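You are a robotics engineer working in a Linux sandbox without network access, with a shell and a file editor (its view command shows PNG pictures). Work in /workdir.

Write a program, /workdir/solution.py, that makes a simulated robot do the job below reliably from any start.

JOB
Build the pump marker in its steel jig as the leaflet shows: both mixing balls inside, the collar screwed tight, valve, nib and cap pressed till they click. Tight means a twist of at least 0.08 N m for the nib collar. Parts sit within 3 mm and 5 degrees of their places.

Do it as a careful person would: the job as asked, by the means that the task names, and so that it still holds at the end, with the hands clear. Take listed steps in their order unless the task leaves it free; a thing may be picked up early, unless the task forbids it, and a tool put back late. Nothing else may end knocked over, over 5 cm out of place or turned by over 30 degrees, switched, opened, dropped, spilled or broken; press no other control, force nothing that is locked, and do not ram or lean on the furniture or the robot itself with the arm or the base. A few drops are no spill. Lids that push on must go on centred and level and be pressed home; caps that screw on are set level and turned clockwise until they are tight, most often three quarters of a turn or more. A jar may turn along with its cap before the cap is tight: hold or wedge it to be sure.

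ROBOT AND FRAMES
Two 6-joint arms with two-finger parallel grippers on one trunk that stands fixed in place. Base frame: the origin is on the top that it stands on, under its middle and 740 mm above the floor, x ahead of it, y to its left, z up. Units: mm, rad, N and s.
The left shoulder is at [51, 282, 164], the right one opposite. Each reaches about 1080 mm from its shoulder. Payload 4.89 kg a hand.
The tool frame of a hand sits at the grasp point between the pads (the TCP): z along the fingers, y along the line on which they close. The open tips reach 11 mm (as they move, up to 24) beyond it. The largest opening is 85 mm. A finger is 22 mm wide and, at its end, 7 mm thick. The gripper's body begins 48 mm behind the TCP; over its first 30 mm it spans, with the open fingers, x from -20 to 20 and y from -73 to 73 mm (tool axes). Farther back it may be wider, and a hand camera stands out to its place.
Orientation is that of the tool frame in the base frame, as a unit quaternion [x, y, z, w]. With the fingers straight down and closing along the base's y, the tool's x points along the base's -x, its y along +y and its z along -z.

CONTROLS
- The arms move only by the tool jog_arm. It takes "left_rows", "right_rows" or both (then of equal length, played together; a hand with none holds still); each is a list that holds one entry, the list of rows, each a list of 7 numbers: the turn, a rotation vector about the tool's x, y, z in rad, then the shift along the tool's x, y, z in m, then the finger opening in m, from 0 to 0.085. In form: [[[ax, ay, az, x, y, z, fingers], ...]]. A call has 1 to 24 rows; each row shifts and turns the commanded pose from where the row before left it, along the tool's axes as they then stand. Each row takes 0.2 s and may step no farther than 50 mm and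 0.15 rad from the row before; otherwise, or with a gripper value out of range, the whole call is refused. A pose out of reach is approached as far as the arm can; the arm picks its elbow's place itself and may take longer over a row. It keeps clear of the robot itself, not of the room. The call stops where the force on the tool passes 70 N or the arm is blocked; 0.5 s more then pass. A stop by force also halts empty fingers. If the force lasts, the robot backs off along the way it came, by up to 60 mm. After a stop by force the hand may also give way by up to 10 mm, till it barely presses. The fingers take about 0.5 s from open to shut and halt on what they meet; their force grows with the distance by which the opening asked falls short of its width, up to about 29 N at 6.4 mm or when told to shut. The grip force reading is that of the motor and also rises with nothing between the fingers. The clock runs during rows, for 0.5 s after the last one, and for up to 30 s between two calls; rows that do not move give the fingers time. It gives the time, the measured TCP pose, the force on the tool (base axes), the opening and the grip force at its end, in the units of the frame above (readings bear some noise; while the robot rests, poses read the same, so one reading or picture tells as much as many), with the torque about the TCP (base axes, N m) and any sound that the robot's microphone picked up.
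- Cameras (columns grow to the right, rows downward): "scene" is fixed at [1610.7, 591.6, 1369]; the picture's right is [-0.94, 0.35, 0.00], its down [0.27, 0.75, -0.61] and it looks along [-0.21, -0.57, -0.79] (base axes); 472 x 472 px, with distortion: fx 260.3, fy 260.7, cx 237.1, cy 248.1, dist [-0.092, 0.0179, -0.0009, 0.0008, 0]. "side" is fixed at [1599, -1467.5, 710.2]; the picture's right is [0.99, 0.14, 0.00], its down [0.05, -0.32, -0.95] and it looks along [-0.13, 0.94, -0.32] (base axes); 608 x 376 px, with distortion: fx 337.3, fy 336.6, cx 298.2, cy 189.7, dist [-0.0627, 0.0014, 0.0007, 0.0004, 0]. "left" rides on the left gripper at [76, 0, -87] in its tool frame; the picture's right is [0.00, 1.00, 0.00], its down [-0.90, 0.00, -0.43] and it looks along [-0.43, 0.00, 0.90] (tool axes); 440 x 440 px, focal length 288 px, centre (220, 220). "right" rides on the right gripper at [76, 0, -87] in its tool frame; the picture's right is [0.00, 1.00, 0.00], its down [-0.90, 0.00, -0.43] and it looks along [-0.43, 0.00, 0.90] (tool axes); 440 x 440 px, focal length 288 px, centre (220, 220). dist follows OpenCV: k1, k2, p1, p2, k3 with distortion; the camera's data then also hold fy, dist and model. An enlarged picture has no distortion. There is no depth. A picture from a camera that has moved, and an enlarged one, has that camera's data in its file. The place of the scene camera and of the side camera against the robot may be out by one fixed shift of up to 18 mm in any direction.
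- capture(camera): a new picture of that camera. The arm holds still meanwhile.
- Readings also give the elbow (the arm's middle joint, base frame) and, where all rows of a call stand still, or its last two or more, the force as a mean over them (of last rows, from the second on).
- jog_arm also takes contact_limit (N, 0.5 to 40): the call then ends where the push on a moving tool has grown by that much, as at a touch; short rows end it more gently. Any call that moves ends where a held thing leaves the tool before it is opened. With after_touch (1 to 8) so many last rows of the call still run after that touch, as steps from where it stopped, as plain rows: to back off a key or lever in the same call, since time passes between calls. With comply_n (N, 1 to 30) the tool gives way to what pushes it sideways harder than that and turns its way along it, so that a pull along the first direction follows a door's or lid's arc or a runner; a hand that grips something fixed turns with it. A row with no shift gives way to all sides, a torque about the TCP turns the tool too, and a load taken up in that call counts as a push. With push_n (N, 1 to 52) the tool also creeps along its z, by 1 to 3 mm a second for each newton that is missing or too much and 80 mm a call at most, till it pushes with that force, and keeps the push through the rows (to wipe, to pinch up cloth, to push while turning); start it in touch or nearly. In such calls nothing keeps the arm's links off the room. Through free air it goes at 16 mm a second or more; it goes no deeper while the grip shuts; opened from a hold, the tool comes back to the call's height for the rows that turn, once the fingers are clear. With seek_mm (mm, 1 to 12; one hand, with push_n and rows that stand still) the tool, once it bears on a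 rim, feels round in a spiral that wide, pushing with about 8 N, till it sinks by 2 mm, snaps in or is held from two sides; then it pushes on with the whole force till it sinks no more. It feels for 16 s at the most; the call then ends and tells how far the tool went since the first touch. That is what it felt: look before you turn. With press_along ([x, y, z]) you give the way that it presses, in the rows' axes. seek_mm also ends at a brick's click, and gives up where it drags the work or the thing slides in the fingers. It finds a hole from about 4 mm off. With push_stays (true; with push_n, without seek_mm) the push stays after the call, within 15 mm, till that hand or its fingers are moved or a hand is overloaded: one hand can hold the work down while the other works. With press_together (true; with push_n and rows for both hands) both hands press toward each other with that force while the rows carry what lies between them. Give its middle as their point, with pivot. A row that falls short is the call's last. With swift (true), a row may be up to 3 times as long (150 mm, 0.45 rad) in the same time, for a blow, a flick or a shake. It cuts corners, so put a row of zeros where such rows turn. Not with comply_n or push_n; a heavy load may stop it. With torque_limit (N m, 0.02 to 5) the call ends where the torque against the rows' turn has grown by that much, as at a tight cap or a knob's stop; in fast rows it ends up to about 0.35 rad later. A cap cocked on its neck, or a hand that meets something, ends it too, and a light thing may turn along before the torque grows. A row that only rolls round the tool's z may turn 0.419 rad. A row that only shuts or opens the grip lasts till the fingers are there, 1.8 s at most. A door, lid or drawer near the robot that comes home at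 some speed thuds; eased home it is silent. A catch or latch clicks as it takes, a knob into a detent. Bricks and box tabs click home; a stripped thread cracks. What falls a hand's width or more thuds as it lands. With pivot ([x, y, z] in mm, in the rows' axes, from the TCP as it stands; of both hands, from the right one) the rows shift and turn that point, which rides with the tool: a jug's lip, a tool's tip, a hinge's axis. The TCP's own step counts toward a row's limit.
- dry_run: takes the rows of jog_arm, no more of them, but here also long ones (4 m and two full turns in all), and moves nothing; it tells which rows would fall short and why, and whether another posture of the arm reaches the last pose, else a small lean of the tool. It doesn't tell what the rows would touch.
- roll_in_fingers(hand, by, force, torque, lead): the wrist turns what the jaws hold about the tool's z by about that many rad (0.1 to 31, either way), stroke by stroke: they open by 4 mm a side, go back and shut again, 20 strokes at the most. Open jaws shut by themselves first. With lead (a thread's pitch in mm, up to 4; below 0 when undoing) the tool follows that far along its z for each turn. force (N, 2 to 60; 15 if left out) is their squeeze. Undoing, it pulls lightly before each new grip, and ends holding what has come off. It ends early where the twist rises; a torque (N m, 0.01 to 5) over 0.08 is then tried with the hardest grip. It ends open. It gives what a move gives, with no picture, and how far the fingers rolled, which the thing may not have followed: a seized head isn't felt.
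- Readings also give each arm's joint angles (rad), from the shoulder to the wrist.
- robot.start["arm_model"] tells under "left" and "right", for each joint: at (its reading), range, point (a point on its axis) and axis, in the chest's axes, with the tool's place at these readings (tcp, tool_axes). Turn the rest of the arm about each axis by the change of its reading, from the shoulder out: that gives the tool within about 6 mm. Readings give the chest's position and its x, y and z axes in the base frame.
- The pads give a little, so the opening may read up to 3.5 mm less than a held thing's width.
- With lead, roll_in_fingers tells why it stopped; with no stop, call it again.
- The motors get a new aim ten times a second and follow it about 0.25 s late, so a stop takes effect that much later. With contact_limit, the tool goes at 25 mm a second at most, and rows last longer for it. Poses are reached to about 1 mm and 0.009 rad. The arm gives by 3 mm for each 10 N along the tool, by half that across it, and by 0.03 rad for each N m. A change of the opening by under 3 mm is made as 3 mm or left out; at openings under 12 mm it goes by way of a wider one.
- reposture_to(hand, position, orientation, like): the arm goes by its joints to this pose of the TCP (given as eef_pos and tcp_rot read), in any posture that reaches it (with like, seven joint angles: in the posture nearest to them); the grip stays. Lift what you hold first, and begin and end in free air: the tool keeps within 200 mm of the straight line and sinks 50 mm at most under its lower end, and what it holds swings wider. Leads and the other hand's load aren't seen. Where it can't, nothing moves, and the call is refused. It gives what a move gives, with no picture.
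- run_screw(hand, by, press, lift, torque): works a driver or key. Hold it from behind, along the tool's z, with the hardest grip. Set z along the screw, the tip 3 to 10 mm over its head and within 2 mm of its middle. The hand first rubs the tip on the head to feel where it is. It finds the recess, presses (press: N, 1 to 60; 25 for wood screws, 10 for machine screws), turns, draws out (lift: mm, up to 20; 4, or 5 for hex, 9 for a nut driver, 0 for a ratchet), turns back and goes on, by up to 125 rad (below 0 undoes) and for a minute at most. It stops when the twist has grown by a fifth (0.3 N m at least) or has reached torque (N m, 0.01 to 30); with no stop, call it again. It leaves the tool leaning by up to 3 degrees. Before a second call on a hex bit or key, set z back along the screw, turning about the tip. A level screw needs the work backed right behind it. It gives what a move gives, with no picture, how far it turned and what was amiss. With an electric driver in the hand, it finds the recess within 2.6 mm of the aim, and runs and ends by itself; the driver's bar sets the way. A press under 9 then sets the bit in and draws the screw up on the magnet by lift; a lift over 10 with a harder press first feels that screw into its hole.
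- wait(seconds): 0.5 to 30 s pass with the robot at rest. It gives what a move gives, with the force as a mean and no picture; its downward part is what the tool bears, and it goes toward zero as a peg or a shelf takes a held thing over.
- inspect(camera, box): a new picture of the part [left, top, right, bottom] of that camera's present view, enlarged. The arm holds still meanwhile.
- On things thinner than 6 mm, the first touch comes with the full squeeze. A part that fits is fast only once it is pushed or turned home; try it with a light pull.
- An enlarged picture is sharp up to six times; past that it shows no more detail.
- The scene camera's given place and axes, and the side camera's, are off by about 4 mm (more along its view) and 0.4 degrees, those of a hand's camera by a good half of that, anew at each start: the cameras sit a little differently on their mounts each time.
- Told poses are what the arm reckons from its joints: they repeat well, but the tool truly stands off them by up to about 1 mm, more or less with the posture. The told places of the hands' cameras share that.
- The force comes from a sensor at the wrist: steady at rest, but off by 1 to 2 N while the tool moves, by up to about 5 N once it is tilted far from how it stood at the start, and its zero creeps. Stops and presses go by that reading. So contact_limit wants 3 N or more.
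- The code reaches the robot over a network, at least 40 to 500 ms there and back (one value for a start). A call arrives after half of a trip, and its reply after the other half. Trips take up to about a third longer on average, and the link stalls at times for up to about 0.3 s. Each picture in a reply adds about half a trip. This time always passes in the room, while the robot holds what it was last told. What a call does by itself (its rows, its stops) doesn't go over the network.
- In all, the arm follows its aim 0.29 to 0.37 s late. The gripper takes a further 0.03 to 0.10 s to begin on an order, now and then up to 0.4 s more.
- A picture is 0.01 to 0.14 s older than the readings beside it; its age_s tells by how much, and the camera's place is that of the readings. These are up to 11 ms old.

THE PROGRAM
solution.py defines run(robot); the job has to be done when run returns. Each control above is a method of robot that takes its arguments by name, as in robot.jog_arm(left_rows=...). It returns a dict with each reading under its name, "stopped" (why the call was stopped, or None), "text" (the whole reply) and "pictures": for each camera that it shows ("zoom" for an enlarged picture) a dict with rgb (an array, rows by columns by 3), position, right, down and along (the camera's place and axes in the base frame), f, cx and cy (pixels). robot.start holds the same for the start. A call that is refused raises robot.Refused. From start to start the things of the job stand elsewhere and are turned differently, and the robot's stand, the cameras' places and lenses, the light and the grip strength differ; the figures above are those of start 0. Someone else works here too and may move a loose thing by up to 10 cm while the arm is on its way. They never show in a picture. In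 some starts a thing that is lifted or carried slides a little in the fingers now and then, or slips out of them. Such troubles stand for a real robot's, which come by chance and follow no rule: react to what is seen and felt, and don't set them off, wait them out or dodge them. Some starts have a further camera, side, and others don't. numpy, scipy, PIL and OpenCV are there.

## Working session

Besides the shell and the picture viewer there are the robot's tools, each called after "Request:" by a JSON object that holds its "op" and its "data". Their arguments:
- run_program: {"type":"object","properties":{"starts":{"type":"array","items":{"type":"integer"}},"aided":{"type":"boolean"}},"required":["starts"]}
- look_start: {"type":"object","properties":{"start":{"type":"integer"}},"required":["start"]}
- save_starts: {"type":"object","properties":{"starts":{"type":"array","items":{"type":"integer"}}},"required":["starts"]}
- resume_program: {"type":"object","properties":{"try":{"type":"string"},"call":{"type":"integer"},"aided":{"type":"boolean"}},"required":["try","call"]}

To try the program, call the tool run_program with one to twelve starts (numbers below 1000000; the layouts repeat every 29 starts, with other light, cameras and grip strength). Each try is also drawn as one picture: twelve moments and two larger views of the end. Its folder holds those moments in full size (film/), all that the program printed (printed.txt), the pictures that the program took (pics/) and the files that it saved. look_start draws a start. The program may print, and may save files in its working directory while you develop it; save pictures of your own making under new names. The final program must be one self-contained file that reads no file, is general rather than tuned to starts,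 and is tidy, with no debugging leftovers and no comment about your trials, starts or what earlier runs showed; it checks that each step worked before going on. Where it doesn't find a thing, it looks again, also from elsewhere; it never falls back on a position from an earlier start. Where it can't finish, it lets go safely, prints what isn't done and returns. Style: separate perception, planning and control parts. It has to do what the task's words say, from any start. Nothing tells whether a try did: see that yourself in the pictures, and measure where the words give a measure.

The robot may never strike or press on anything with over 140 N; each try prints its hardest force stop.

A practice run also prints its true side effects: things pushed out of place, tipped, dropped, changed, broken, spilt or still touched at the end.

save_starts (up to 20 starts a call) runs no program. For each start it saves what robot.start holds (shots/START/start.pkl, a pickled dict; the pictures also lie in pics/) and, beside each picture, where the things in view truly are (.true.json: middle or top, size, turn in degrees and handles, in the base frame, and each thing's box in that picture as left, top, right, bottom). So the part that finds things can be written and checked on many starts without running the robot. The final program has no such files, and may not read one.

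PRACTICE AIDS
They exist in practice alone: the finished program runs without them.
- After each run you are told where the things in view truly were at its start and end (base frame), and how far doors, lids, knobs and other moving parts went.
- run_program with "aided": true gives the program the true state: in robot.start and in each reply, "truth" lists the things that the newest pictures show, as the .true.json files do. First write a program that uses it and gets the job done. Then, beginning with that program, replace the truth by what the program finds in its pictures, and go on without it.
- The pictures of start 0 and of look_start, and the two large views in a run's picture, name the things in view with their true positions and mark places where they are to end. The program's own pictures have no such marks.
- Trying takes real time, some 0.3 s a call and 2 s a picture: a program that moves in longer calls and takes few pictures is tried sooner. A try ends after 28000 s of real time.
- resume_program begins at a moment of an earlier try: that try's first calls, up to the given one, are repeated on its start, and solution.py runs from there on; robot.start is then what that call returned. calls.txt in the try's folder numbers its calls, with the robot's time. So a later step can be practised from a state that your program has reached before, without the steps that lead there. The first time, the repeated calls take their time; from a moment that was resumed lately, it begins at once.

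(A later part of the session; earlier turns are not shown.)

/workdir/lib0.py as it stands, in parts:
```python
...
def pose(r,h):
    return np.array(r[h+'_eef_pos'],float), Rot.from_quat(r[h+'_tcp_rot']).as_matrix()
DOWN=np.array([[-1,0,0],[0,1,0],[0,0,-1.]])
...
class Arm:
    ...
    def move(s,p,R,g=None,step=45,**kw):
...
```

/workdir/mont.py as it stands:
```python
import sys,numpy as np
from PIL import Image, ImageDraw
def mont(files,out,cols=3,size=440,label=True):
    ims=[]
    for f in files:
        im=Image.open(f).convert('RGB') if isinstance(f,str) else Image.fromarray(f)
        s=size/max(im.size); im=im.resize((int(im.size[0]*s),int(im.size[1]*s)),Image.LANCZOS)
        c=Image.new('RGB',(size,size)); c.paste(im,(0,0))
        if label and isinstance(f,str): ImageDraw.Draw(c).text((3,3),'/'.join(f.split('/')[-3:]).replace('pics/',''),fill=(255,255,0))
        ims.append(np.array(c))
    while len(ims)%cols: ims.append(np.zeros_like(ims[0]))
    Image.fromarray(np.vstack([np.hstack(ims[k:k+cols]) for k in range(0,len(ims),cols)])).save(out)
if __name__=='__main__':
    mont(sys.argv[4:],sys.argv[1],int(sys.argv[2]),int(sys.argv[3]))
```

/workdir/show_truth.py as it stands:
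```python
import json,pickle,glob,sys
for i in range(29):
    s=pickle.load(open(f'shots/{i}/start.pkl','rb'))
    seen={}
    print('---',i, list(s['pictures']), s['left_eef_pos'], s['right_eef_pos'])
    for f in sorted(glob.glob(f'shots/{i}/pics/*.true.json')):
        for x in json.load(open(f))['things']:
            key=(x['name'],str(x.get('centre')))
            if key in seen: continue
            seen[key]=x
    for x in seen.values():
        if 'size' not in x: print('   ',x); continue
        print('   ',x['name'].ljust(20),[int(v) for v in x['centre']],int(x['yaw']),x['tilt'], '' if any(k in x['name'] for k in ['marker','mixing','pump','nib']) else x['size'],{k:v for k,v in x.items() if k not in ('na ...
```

View /workdir/v/a.png

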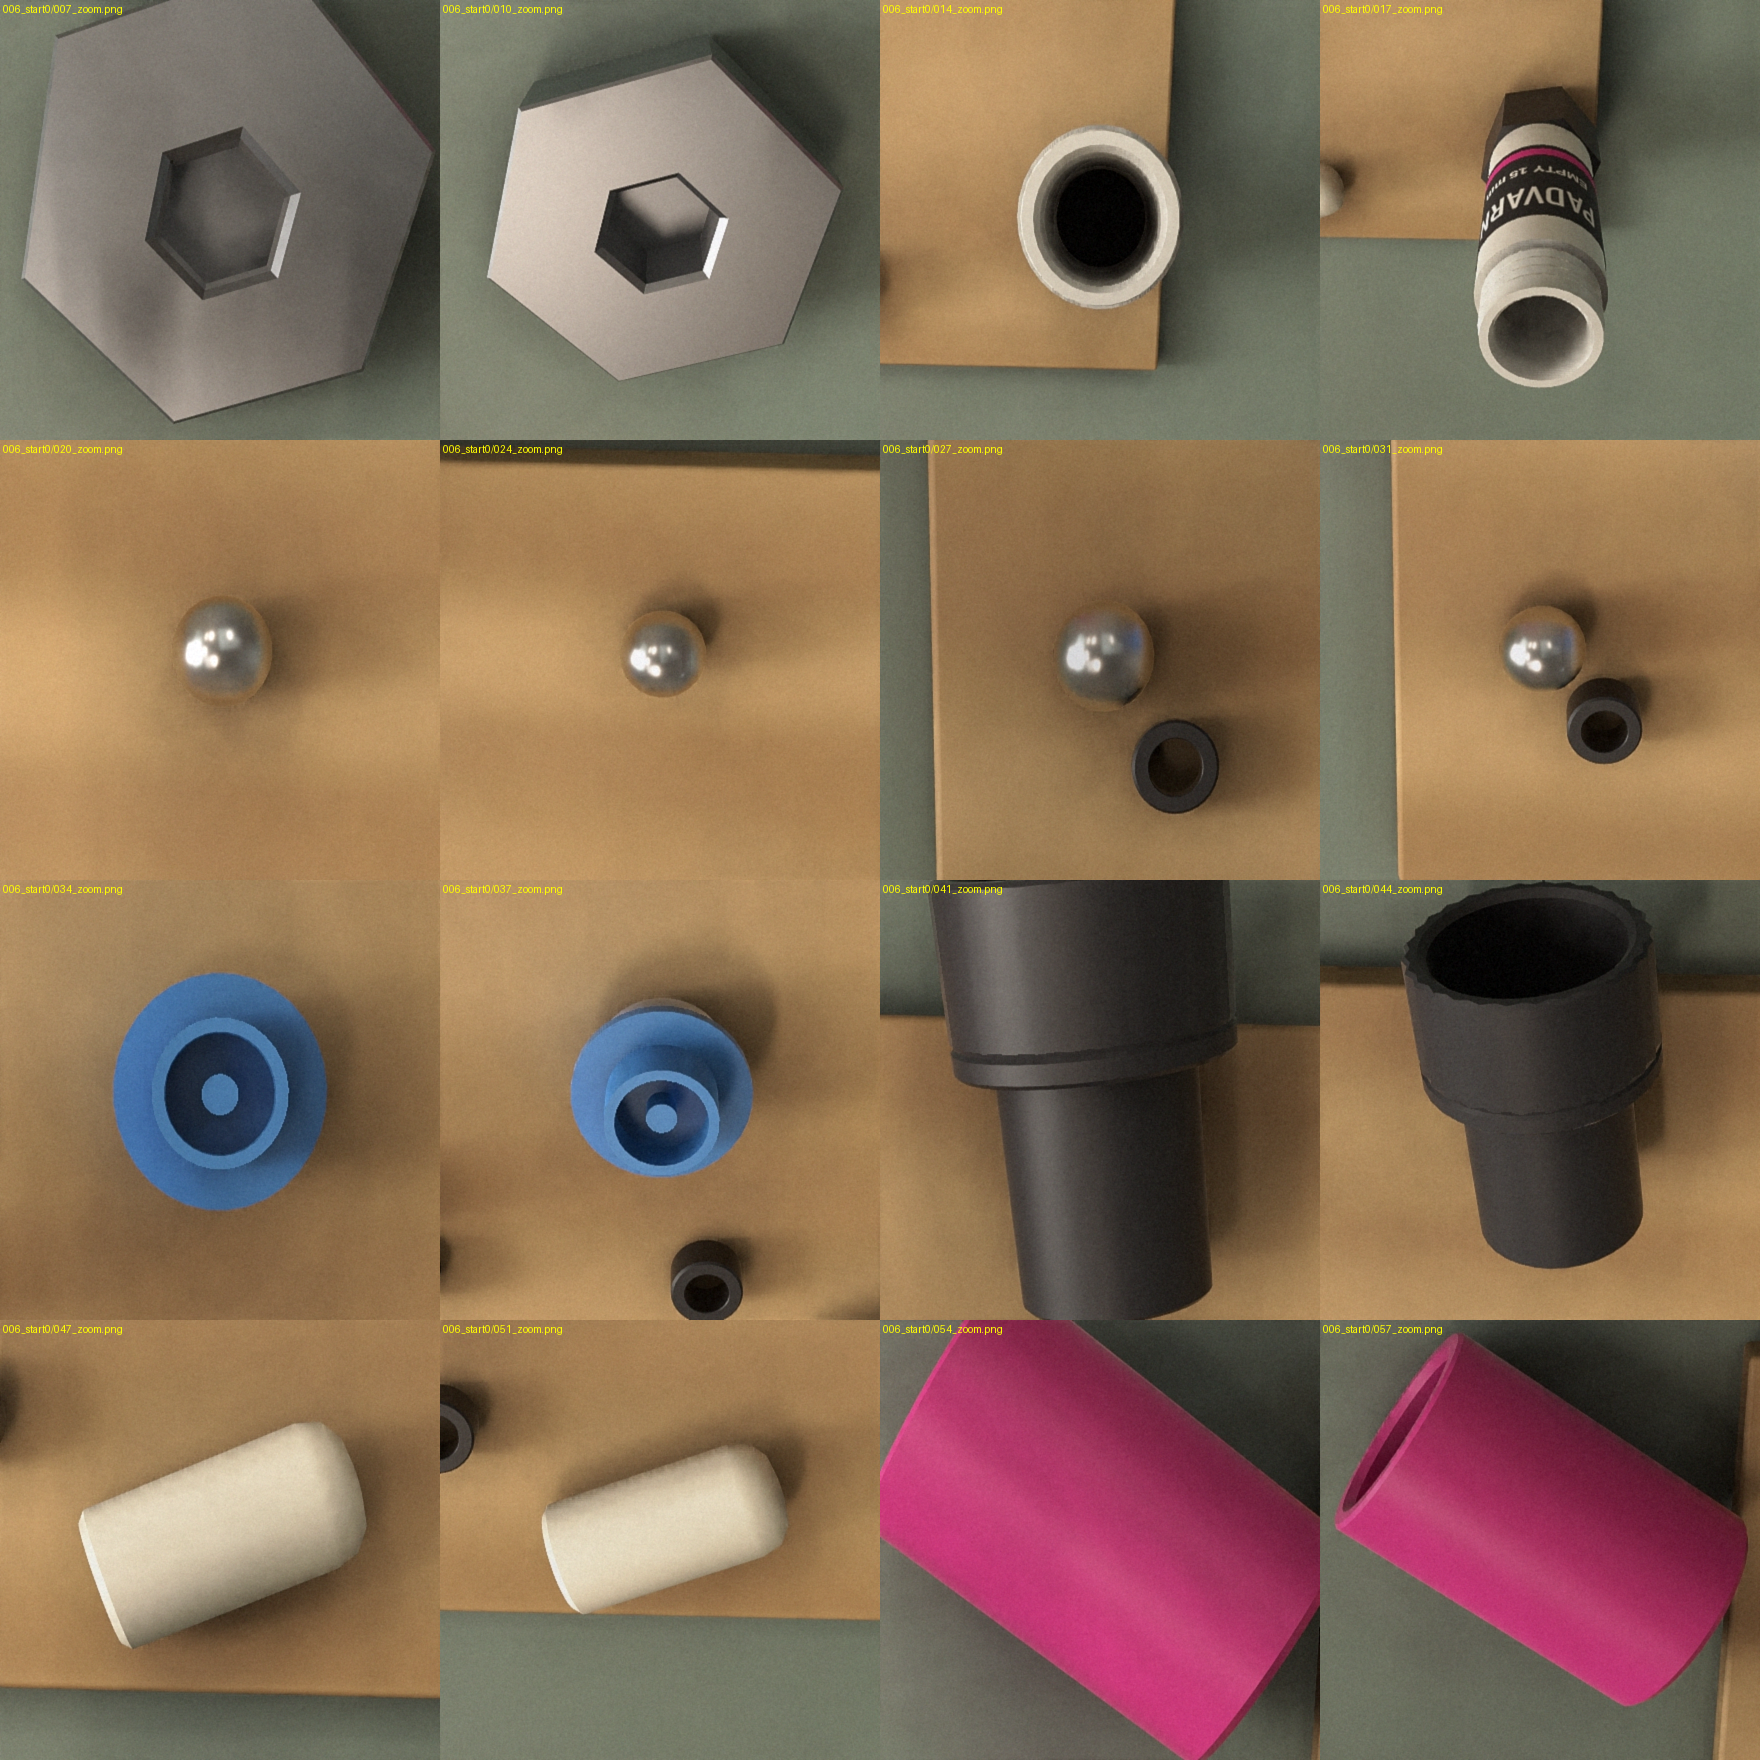

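View /workdir/v/b.png

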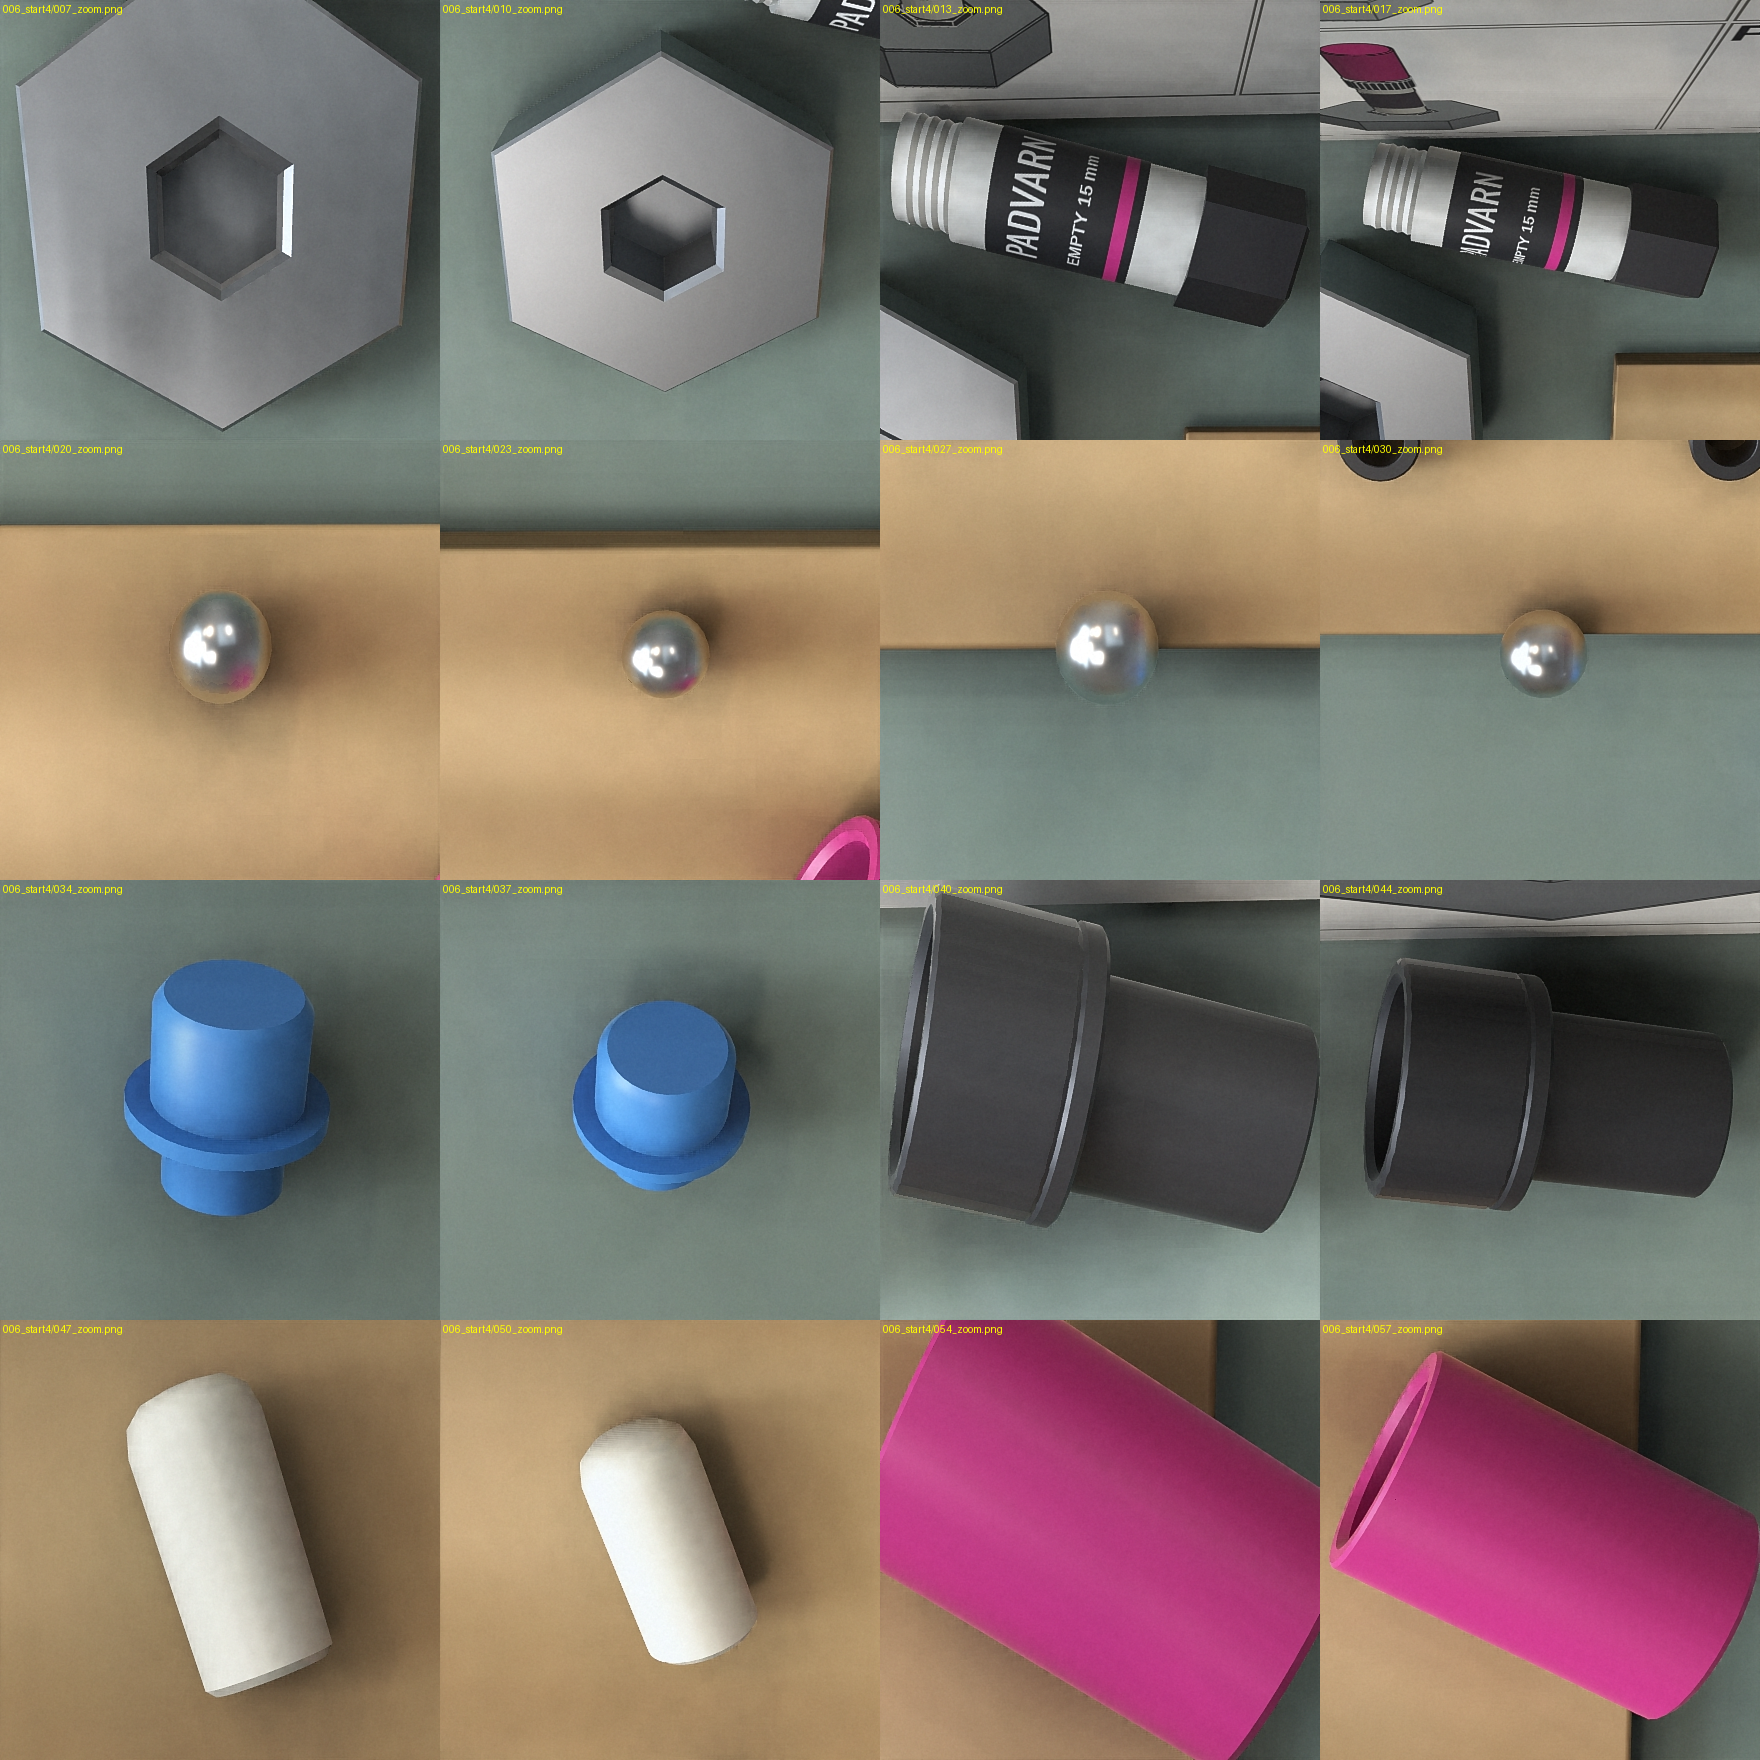

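```bash
cd /workdir
cat > solution.py <<'E'
exec(open('/workdir/lib0.py').read())
import time
def run(robot):
    def st(tag,r):
        print(tag,r['time'],r['left_eef_pos'],r['left_tcp_rot'],r['left_joint angles'],r['left_grip_width'],r['left_contact_force'],r['left_grasp_force'],r['stopped'])
    st('start',robot.start)
    Z=[0,0,0,0,0,0,0.085]
    st('50 x',robot.jog_arm(left_rows=[[[0,0,0,0.05,0,0,0.085]]]))
    st('wait',robot.wait(seconds=0.5))
    st('wait',robot.wait(seconds=1))
    for i in range(3): st('zero',robot.jog_arm(left_rows=[[Z]]))
    for i in range(6): st('0.3 y',robot.jog_arm(left_rows=[[[0,0,0,0,0.0003,0,0.085]]]))
    for i in range(4): st('1 z',robot.jog_arm(left_rows=[[[0,0,0,0,0,0.001,0.085]]]))
    for i in range(4): st('10 y',robot.jog_arm(left_rows=[[[0,0,0,0,-0.010,0,0.085]]]))
    for i in range(4): st('10 y+2z',robot.jog_arm(left_rows=[[[0,0,0,0,-0.010,0,0.085],Z,Z]]))
    for i in range(4): st('10 z slow',robot.jog_arm(left_rows=[[[0,0,0,0,0,0.002,0.085]]*5]))
    for i in range(4): st('10 z cl',robot.jog_arm(left_rows=[[[0,0,0,0,0,0.002,0.085]]*5],contact_limit=5))
    A=Arm(robot,'left'); A.p,A.R=pose(robot.wait(seconds=0.5),'left')
    A.move([430,400,160],DOWN)
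    log=[]
    for g in (85,70,55,40,30,20,12,6,0):
        r=robot.jog_arm(left_rows=[[[0,0,0,0,0,0,g/1000]]]); st('g%d'%g,r)
        c=robot.capture(camera='left'); z=robot.inspect(camera='left',box=[220+int(g*1.1)-30,230,220+int(g*1.1)+80,340])
        log.append((r,c,z))
    print(c.keys()); print(z.keys())
    pickle.dump(log,open('log.pkl','wb'))
    print(robot.dry_run(left_rows=[[[0,0,0,0,0,0.2,0.05],[0,1.4,0,0,0,0,0.05]]]))
E
```

```text
(no output)
```

Request:
{"op": "run_program", "data": {"starts": [0]}}

```text
start 0: the program ran to its end; ended at 58 s after 62 calls; force stops 0; side effects: none; picture: runs/007_start0/film.png
truly, at the start (base frame, mm): steel marker jig middle [483.0, -121.0, 15.0], turned -45.0 degrees; marker barrel middle [493.0, 222.0, 58.0], turned 8.0 degrees; mixing ball middle [407.0, 201.0, 14.0], turned -125.0 degrees; mixing ball middle [487.0, 60.0, 14.0], turned -26.0 degrees; pump valve middle [465.0, 108.0, 19.0], turned 4.0 degrees; nib collar middle [388.0, 111.0, 23.0], turned -36.0 degrees; felt nib middle [513.0, 145.0, 16.0], turned 20.0 degrees; pump marker cap middle [400.0, 14.0, 16.0], turned -35.0 degrees; marker parts board middle [456.0, 140.0, 8.0], turned 89.0 degrees
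truly, at the end (base frame, mm): steel marker jig middle [483.0, -121.0, 15.0], turned -45.0 degrees; marker barrel middle [493.0, 222.0, 58.0], turned 8.0 degrees; nib collar middle [388.0, 111.0, 23.0], turned -36.0 degrees; pump marker cap middle [400.0, 14.0, 16.0], turned -35.0 degrees; marker parts board middle [456.0, 140.0, 8.0], turned 89.0 degrees
03, 0.0, 1.892, 1.787, 1.571, 0.26] 85.2 [-0.8, 0.1, -0.6] 0.0 None
10 z slow 30.9 [449.2, 177.5, 249.7] [0.0, 1.0, 0.0, -0.001] [0.26, -0.098, 0.0, 1.913, 1.813, 1.571, 0.26] 85.2 [-1.0, 0.4, -0.9] 0.1 None
10 z slow 32.7 [449.4, 177.1, 240.2] [0.0, 1.0, 0.0, -0.001] [0.26, -0.091, 0.0, 1.932, 1.84, 1.571, 0.26] 85.2 [-0.9, 0.0, -0.6] 0.1 None
10 z cl 34.5 [449.3, 177.3, 229.9] [0.0, 1.0, 0.0, -0.001] [0.26, -0.084, 0.0, 1.953, 1.868, 1.571, 0.26] 85.2 [-0.8, 0.3, -0.3] 0.1 None
10 z cl 36.2 [449.0, 177.3, 220.1] [0.0, 1.0, 0.0, -0.001] [0.26, -0.077, 0.0, 1.974, 1.894, 1.571, 0.26] 85.2 [-0.1, 0.0, -0.3] 0.1 None
10 z cl 38.0 [449.1, 177.3, 209.6] [0.0, 1.0, 0.0, -0.001] [0.262, -0.068, 0.0, 1.993, 1.923, 1.571, 0.26] 85.2 [-0.6, -0.3, -0.6] 0.0 None
10 z cl 39.7 [449.2, 177.2, 199.8] [0.0, 1.0, 0.0, -0.001] [0.262, -0.058, 0.0, 2.012, 1.951, 1.571, 0.26] 85.2 [-0.5, -0.1, -0.2] 0.1 None
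move err [-0.8  0.1 -0.1] [0.006 0.    0.   ] None [-0.321, -0.255, 0.0, 2.283, 2.026, 1.566, -0.321] [] 42.9
g85 43.8 [429.5, 399.8, 159.9] [0.0, 1.0, 0.0, -0.001] [-0.316, -0.253, 0.0, 2.281, 2.028, 1.571, -0.316] 85.2 [-0.4, 0.0, -0.9] 0.0 None
g70 45.5 [429.4, 399.8, 159.9] [0.0, 1.0, 0.0, -0.001] [-0.316, -0.253, 0.0, 2.281, 2.028, 1.571, -0.316] 70.5 [-0.5, -0.4, -1.0] 0.1 None
g55 47.2 [429.5, 399.8, 159.9] [0.0, 1.0, 0.0, -0.001] [-0.316, -0.253, 0.0, 2.281, 2.028, 1.571, -0.316] 55.2 [-0.5, 0.0, -0.8] 0.1 None
g40 48.9 [429.5, 399.8, 159.9] [0.0, 1.0, 0.0, -0.001] [-0.316, -0.253, 0.0, 2.281, 2.028, 1.571, -0.316] 40.5 [-0.5, -0.3, -0.9] 0.1 None
g30 50.5 [429.5, 399.8, 159.8] [0.0, 1.0, 0.0, -0.001] [-0.316, -0.253, 0.0, 2.281, 2.028, 1.571, -0.316] 30.5 [-0.5, -0.3, -0.9] 0.1 None
g20 52.2 [429.5, 399.7, 159.8] [0.0, 1.0, 0.0, -0.001] [-0.316, -0.253, 0.0, 2.283, 2.028, 1.571, -0.316] 20.5 [-0.7, 0.2, -1.2] 0.1 None
g12 53.9 [429.5, 399.7, 159.7] [0.0, 1.0, 0.0, -0.001] [-0.316, -0.253, 0.0, 2.283, 2.028, 1.571, -0.316] 12.5 [-0.1, -0.1, -1.0] 0.1 None
g6 55.6 [429.5, 399.7, 159.7] [0.0, 1.0, 0.0, -0.001] [-0.316, -0.253, 0.0, 2.283, 2.028, 1.571, -0.316] 6.8 [-0.3, -0.2, -1.1] 0.1 None
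g0 57.2 [429.5, 399.7, 159.7] [0.0, 1.0, -0.001, -0.001] [-0.316, -0.253, 0.0, 2.283, 2.028, 1.571, -0.316] 0.0 [-0.6, 0.2, -1.1] 23.6 None
dict_keys(['stopped', 'text', 'taken', 'pictures'])
dict_keys(['stopped', 'text', '4.00 times; it has an f, cx and cy of its own', 'pictures'])
{'stopped': None, 'text': 'every row is in reach', 'every row is in reach': '', 'pictures': {}}
```

```bash
cd /workdir; head -32 runs/007_start0/printed.txt | cut -c1-140; python3 mont.py v/a.png 5 330 runs/007_start0/pics/*zoom.png runs/007_start0/pics/$(ls runs/007_start0/pics | grep left.png | tail -3 | head -1)
```

```text
start 0.0 [499.0, 255.9, 283.5] [0.0, 1.0, 0.0, -0.001] [0.068, -0.089, 0.0, 1.817, 1.726, 1.571, 0.068] 85.2 [0.0, -0.1, -0.1] 0.1 None
50 x 1.1 [449.1, 255.8, 283.8] [0.0, 1.0, 0.0, 0.0] [0.075, -0.208, 0.0, 1.916, 1.709, 1.571, 0.075] 85.2 [0.0, 0.4, -1.4] 0.1 None
wait 2.2 [449.2, 255.8, 283.7] [0.0, 1.0, 0.0, -0.001] [0.077, -0.208, 0.0, 1.916, 1.707, 1.571, 0.075] 85.2 [-0.4, 0.6, -0.7] 0.0 None
wait 3.9 [449.2, 255.8, 283.7] [0.0, 1.0, 0.0, -0.001] [0.077, -0.208, 0.0, 1.916, 1.707, 1.571, 0.075] 85.2 [-0.2, 0.7, -0.7] 0.0 None
zero 4.9 [449.2, 255.8, 283.7] [0.0, 1.0, 0.0, -0.001] [0.077, -0.208, 0.0, 1.916, 1.707, 1.571, 0.075] 85.2 [-0.3, 0.5, -0.9] 0.0 None
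zero 5.8 [449.2, 255.8, 283.7] [0.0, 1.0, 0.0, -0.001] [0.077, -0.208, 0.0, 1.916, 1.707, 1.571, 0.075] 85.2 [-0.5, 1.0, -0.8] 0.0 None
zero 6.8 [449.2, 255.8, 283.7] [0.0, 1.0, 0.0, -0.001] [0.077, -0.208, 0.0, 1.916, 1.707, 1.571, 0.075] 85.2 [-0.5, 0.4, -0.8] 0.0 None
0.3 y 7.8 [449.2, 255.8, 283.7] [0.0, 1.0, 0.0, -0.001] [0.077, -0.208, 0.0, 1.916, 1.707, 1.571, 0.075] 85.2 [-0.4, 0.2, -1.0] 0.1 None
0.3 y 8.7 [449.2, 255.8, 283.7] [0.0, 1.0, 0.0, -0.001] [0.077, -0.208, 0.0, 1.916, 1.707, 1.571, 0.075] 85.2 [-0.3, 0.6, -1.4] 0.1 None
0.3 y 9.7 [449.5, 256.7, 283.9] [0.0, 1.0, 0.0, -0.001] [0.073, -0.208, 0.0, 1.916, 1.707, 1.571, 0.073] 85.2 [-0.5, 0.5, -1.2] 0.0 None
0.3 y 10.6 [449.5, 256.7, 283.9] [0.0, 1.0, 0.0, -0.001] [0.073, -0.208, 0.0, 1.916, 1.707, 1.571, 0.073] 85.2 [-0.4, 0.3, -1.0] 0.0 None
0.3 y 11.6 [449.5, 256.7, 283.9] [0.0, 1.0, 0.0, -0.001] [0.073, -0.208, 0.0, 1.916, 1.707, 1.571, 0.073] 85.2 [-0.7, 0.3, -1.3] 0.1 None
0.3 y 12.6 [449.0, 258.0, 283.7] [0.0, 1.0, 0.0, -0.001] [0.07, -0.209, 0.0, 1.918, 1.707, 1.571, 0.07] 85.2 [-0.4, -0.2, -1.4] 0.1 None
1 z 13.5 [449.1, 258.0, 282.7] [0.0, 1.0, 0.0, -0.001] [0.072, -0.209, 0.0, 1.92, 1.71, 1.571, 0.07] 85.2 [-0.7, -0.2, -1.0] 0.1 None
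1 z 14.5 [449.1, 257.9, 281.7] [0.0, 1.0, 0.0, -0.001] [0.072, -0.209, 0.0, 1.923, 1.712, 1.571, 0.07] 85.2 [-0.2, 0.3, -1.3] 0.1 None
1 z 15.4 [449.0, 258.1, 280.6] [0.0, 1.0, 0.0, -0.001] [0.072, -0.208, 0.0, 1.925, 1.716, 1.571, 0.07] 85.2 [-0.1, 0.2, -0.6] 0.0 None
1 z 16.4 [449.2, 257.9, 279.6] [0.0, 1.0, 0.0, -0.001] [0.072, -0.208, 0.0, 1.927, 1.717, 1.571, 0.07] 85.2 [-0.2, -0.1, -0.1] 0.0 None
10 y 17.4 [448.8, 247.6, 279.6] [0.0, 1.0, 0.0, -0.001] [0.098, -0.199, 0.0, 1.92, 1.721, 1.571, 0.098] 85.2 [-1.5, 0.6, -0.8] 0.1 None
10 y 18.3 [448.9, 237.6, 280.0] [0.0, 1.0, 0.0, -0.001] [0.122, -0.187, 0.0, 1.909, 1.721, 1.571, 0.122] 85.2 [0.2, 0.8, -1.3] 0.1 None
10 y 19.3 [449.0, 227.2, 280.0] [0.0, 1.0, 0.0, -0.001] [0.147, -0.175, 0.0, 1.901, 1.723, 1.571, 0.147] 85.2 [-1.3, 0.7, -1.1] 0.0 None
10 y 20.2 [449.2, 217.6, 280.1] [0.0, 1.0, 0.0, -0.001] [0.169, -0.162, 0.0, 1.89, 1.726, 1.571, 0.169] 85.2 [-0.5, 0.3, -1.2] 0.1 None
10 y+2z 21.6 [448.8, 207.4, 280.1] [0.0, 1.0, 0.0, -0.001] [0.192, -0.152, 0.0, 1.881, 1.728, 1.571, 0.192] 85.2 [-0.5, 0.1, -1.1] 0.1 None
10 y+2z 22.9 [449.1, 197.7, 280.1] [0.0, 1.0, 0.0, -0.001] [0.215, -0.14, 0.0, 1.871, 1.73, 1.571, 0.215] 85.2 [-0.1, 0.4, -1.1] 0.0 None
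10 y+2z 24.3 [448.6, 187.7, 280.1] [0.0, 1.0, 0.0, -0.001] [0.237, -0.127, 0.0, 1.861, 1.731, 1.571, 0.237] 85.2 [0.3, 1.2, -0.6] 0.0 None
10 y+2z 25.7 [449.0, 177.5, 280.0] [0.0, 1.0, 0.0, -0.001] [0.26, -0.113, 0.0, 1.848, 1.733, 1.571, 0.26] 85.2 [-0.6, 0.5, -0.4] 0.1 None
10 z slow 27.4 [449.2, 177.4, 269.6] [0.0, 1.0, 0.0, -0.001] [0.26, -0.108, 0.0, 1.871, 1.761, 1.571, 0.26] 85.2 [-0.6, -0.3, -0.5] 0.0 None
10 z slow 29.2 [449.3, 177.6, 259.9] [0.0, 1.0, 0.0, -0.001] [0.26, -0.103, 0.0, 1.892, 1.787, 1.571, 0.26] 85.2 [-0.8, 0.1, -0.6] 0.0 None
10 z slow 30.9 [449.2, 177.5, 249.7] [0.0, 1.0, 0.0, -0.001] [0.26, -0.098, 0.0, 1.913, 1.813, 1.571, 0.26] 85.2 [-1.0, 0.4, -0.9] 0.1 None
10 z slow 32.7 [449.4, 177.1, 240.2] [0.0, 1.0, 0.0, -0.001] [0.26, -0.091, 0.0, 1.932, 1.84, 1.571, 0.26] 85.2 [-0.9, 0.0, -0.6] 0.1 None
10 z cl 34.5 [449.3, 177.3, 229.9] [0.0, 1.0, 0.0, -0.001] [0.26, -0.084, 0.0, 1.953, 1.868, 1.571, 0.26] 85.2 [-0.8, 0.3, -0.3] 0.1 None
10 z cl 36.2 [449.0, 177.3, 220.1] [0.0, 1.0, 0.0, -0.001] [0.26, -0.077, 0.0, 1.974, 1.894, 1.571, 0.26] 85.2 [-0.1, 0.0, -0.3] 0.1 None
10 z cl 38.0 [449.1, 177.3, 209.6] [0.0, 1.0, 0.0, -0.001] [0.262, -0.068, 0.0, 1.993, 1.923, 1.571, 0.26] 85.2 [-0.6, -0.3, -0.6] 0.0 None
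```

View /workdir/v/a.png

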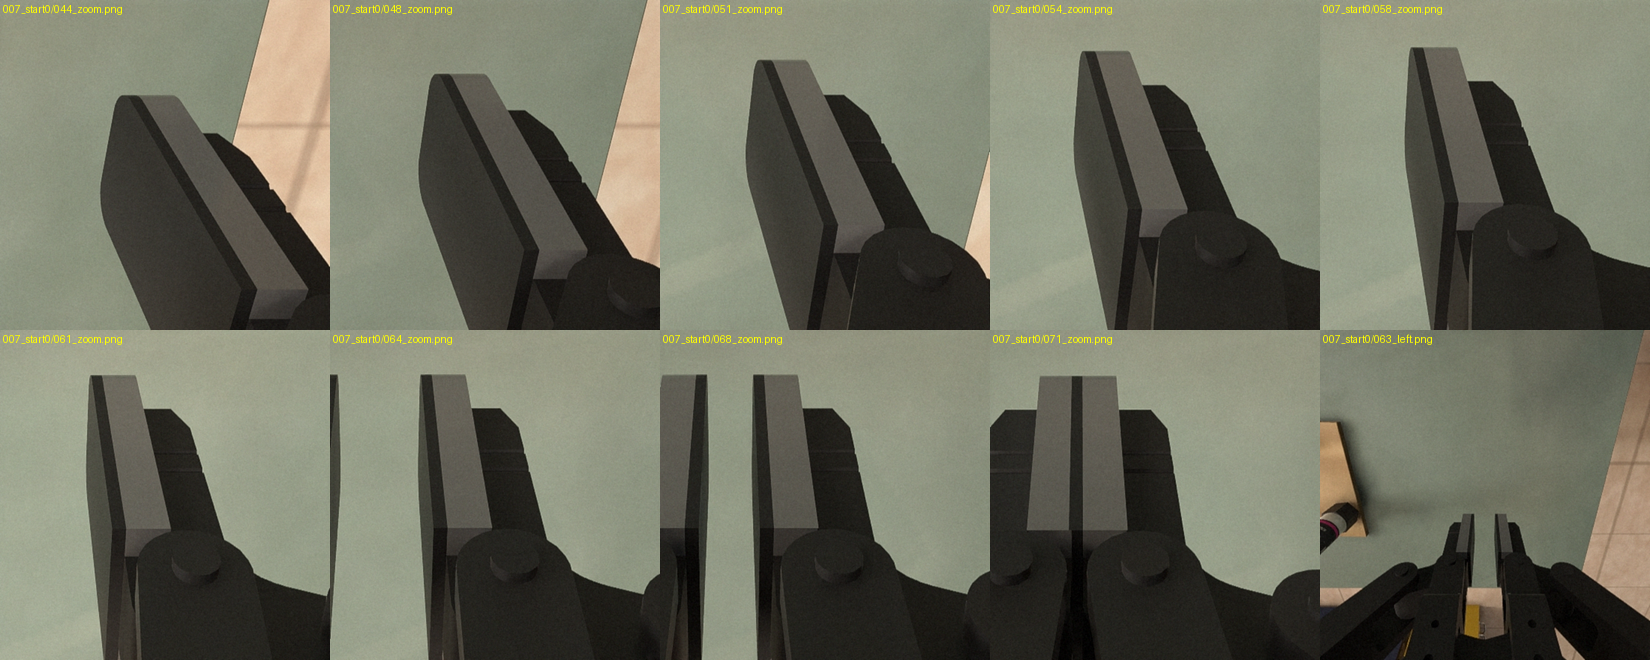

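Request:
{"op": "save_starts", "data": {"starts": [29,30,31,32,33,34,35,36,37,38,39,40,41,42,43,44,45,46,47,48]}}

```text
shots/29: start.pkl, pics/000_scene.true.json, pics/000_right.true.json, pics/000_left.true.json, pics/000_side.true.json
shots/30: start.pkl, pics/000_scene.true.json, pics/000_right.true.json, pics/000_left.true.json, pics/000_side.true.json
shots/31: start.pkl, pics/000_scene.true.json, pics/000_right.true.json, pics/000_left.true.json, pics/000_side.true.json
shots/32: start.pkl, pics/000_scene.true.json, pics/000_right.true.json, pics/000_left.true.json, pics/000_side.true.json
shots/33: start.pkl, pics/000_scene.true.json, pics/000_right.true.json, pics/000_left.true.json, pics/000_side.true.json
shots/34: start.pkl, pics/000_scene.true.json, pics/000_right.true.json, pics/000_left.true.json, pics/000_side.true.json
shots/35: start.pkl, pics/000_scene.true.json, pics/000_right.true.json, pics/000_left.true.json, pics/000_side.true.json
shots/36: start.pkl, pics/000_scene.true.json, pics/000_right.true.json, pics/000_left.true.json, pics/000_side.true.json
shots/37: start.pkl, pics/000_scene.true.json, pics/000_right.true.json, pics/000_left.true.json, pics/000_side.true.json
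shots/38: start.pkl, pics/000_scene.true.json, pics/000_right.true.json, pics/000_left.true.json, pics/000_side.true.json
shots/39: start.pkl, pics/000_scene.true.json, pics/000_right.true.json, pics/000_left.true.json, pics/000_side.true.json
shots/40: start.pkl, pics/000_scene.true.json, pics/000_right.true.json, pics/000_left.true.json, pics/000_side.true.json
shots/41: start.pkl, pics/000_scene.true.json, pics/000_right.true.json, pics/000_left.true.json, pics/000_side.true.json
shots/42: start.pkl, pics/000_scene.true.json, pics/000_right.true.json, pics/000_left.true.json, pics/000_side.true.json
shots/43: start.pkl, pics/000_scene.true.json, pics/000_right.true.json, pics/000_left.true.json, pics/000_side.true.json
shots/44: start.pkl, pics/000_scene.true.json, pics/000_right.true.json, pics/000_left.true.json, pics/000_side.true.json
shots/45: start.pkl, pics/000_scene.true.json, pics/000_right.true.json, pics/000_left.true.json, pics/000_side.true.json
shots/46: start.pkl, pics/000_scene.true.json, pics/000_right.true.json, pics/000_left.true.json, pics/000_side.true.json
shots/47: start.pkl, pics/000_scene.true.json, pics/000_right.true.json, pics/000_left.true.json, pics/000_side.true.json
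shots/48: start.pkl, pics/000_scene.true.json, pics/000_right.true.json, pics/000_left.true.json, pics/000_side.true.json
```

Request:
{"op": "save_starts", "data": {"starts": [49,50,51,52,53,54,55,56,57,58,59,60,61,62,63,64,65,66,67,68]}}

```text
shots/49: start.pkl, pics/000_scene.true.json, pics/000_right.true.json, pics/000_left.true.json, pics/000_side.true.json
shots/50: start.pkl, pics/000_scene.true.json, pics/000_right.true.json, pics/000_left.true.json, pics/000_side.true.json
shots/51: start.pkl, pics/000_scene.true.json, pics/000_right.true.json, pics/000_left.true.json, pics/000_side.true.json
shots/52: start.pkl, pics/000_scene.true.json, pics/000_right.true.json, pics/000_left.true.json, pics/000_side.true.json
shots/53: start.pkl, pics/000_scene.true.json, pics/000_right.true.json, pics/000_left.true.json, pics/000_side.true.json
shots/54: start.pkl, pics/000_scene.true.json, pics/000_right.true.json, pics/000_left.true.json, pics/000_side.true.json
shots/55: start.pkl, pics/000_scene.true.json, pics/000_right.true.json, pics/000_left.true.json, pics/000_side.true.json
shots/56: start.pkl, pics/000_scene.true.json, pics/000_right.true.json, pics/000_left.true.json, pics/000_side.true.json
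shots/57: start.pkl, pics/000_scene.true.json, pics/000_right.true.json, pics/000_left.true.json, pics/000_side.true.json
shots/58: start.pkl, pics/000_scene.true.json, pics/000_right.true.json, pics/000_left.true.json, pics/000_side.true.json
shots/59: start.pkl, pics/000_scene.true.json, pics/000_right.true.json, pics/000_left.true.json, pics/000_side.true.json
shots/60: start.pkl, pics/000_scene.true.json, pics/000_right.true.json, pics/000_left.true.json, pics/000_side.true.json
shots/61: start.pkl, pics/000_scene.true.json, pics/000_right.true.json, pics/000_left.true.json, pics/000_side.true.json
shots/62: start.pkl, pics/000_scene.true.json, pics/000_right.true.json, pics/000_left.true.json, pics/000_side.true.json
shots/63: start.pkl, pics/000_scene.true.json, pics/000_right.true.json, pics/000_left.true.json, pics/000_side.true.json
shots/64: start.pkl, pics/000_scene.true.json, pics/000_right.true.json, pics/000_left.true.json, pics/000_side.true.json
shots/65: start.pkl, pics/000_scene.true.json, pics/000_right.true.json, pics/000_left.true.json, pics/000_side.true.json
shots/66: start.pkl, pics/000_scene.true.json, pics/000_right.true.json, pics/000_left.true.json, pics/000_side.true.json
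shots/67: start.pkl, pics/000_scene.true.json, pics/000_right.true.json, pics/000_left.true.json, pics/000_side.true.json
shots/68: start.pkl, pics/000_scene.true.json, pics/000_right.true.json, pics/000_left.true.json, pics/000_side.true.json
```

```bash
cd /workdir; python3 -c "
import pickle,numpy as np,cv2
from PIL import Image
ims=[]
for i in range(12,68):
    im=cv2.resize(pickle.load(open(f'shots/{i}/start.pkl','rb'))['pictures']['left']['rgb'][:260,:340],None,fx=.68,fy=.68,interpolation=cv2.INTER_AREA)
    cv2.putText(im,str(i),(195,15),0,.5,(255,255,0),1); ims.append(im)
rows=[np.hstack(ims[k:k+8]) for k in range(0,56,8)]
Image.fromarray(np.vstack(rows)).save('v/a.png')
import json
for i in (2,31,60):
    print([(t['name'][-6:],t['centre'],t.get('yaw')) for t in json.load(open(f'shots/{i}/pics/000_scene.true.json'))['things']])
"
```

```text
[('er jig', [397.0, -116.0, 15.0], -52.0), ('barrel', [337.0, 64.0, 31.0], 85.0), ('g ball', [448.0, 136.0, 14.0], -11.0), ('g ball', [432.0, 95.0, 14.0], 162.0), ('collar', [490.0, 155.0, 23.0], 167.0), ('lt nib', [506.0, 61.0, 16.0], 142.0), ('er cap', [439.0, 223.0, 23.0], -164.0), (' board', [448.0, 141.0, 8.0], 97.0), ('eaflet', [203.0, -80.0, 133.0], 88.0)]
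[('er jig', [397.0, -116.0, 15.0], -52.0), ('barrel', [337.0, 64.0, 31.0], 85.0), ('g ball', [448.0, 136.0, 14.0], -11.0), ('g ball', [432.0, 95.0, 14.0], 162.0), (' valve', [337.0, 215.0, 12.0], 116.0), ('collar', [490.0, 155.0, 23.0], 167.0), ('lt nib', [506.0, 61.0, 16.0], 142.0), ('er cap', [439.0, 223.0, 23.0], -164.0), (' board', [448.0, 141.0, 8.0], 97.0), ('eaflet', [203.0, -80.0, 133.0], 88.0)]
[('er jig', [397.0, -116.0, 15.0], -52.0), ('barrel', [337.0, 64.0, 31.0], 85.0), ('g ball', [432.0, 95.0, 14.0], 162.0), ('collar', [490.0, 155.0, 23.0], 167.0), ('lt nib', [506.0, 61.0, 16.0], 142.0), ('er cap', [439.0, 223.0, 23.0], -164.0), ('eaflet', [203.0, -80.0, 133.0], 88.0), (' board', [448.0, 141.0, 8.0], 97.0)]
```

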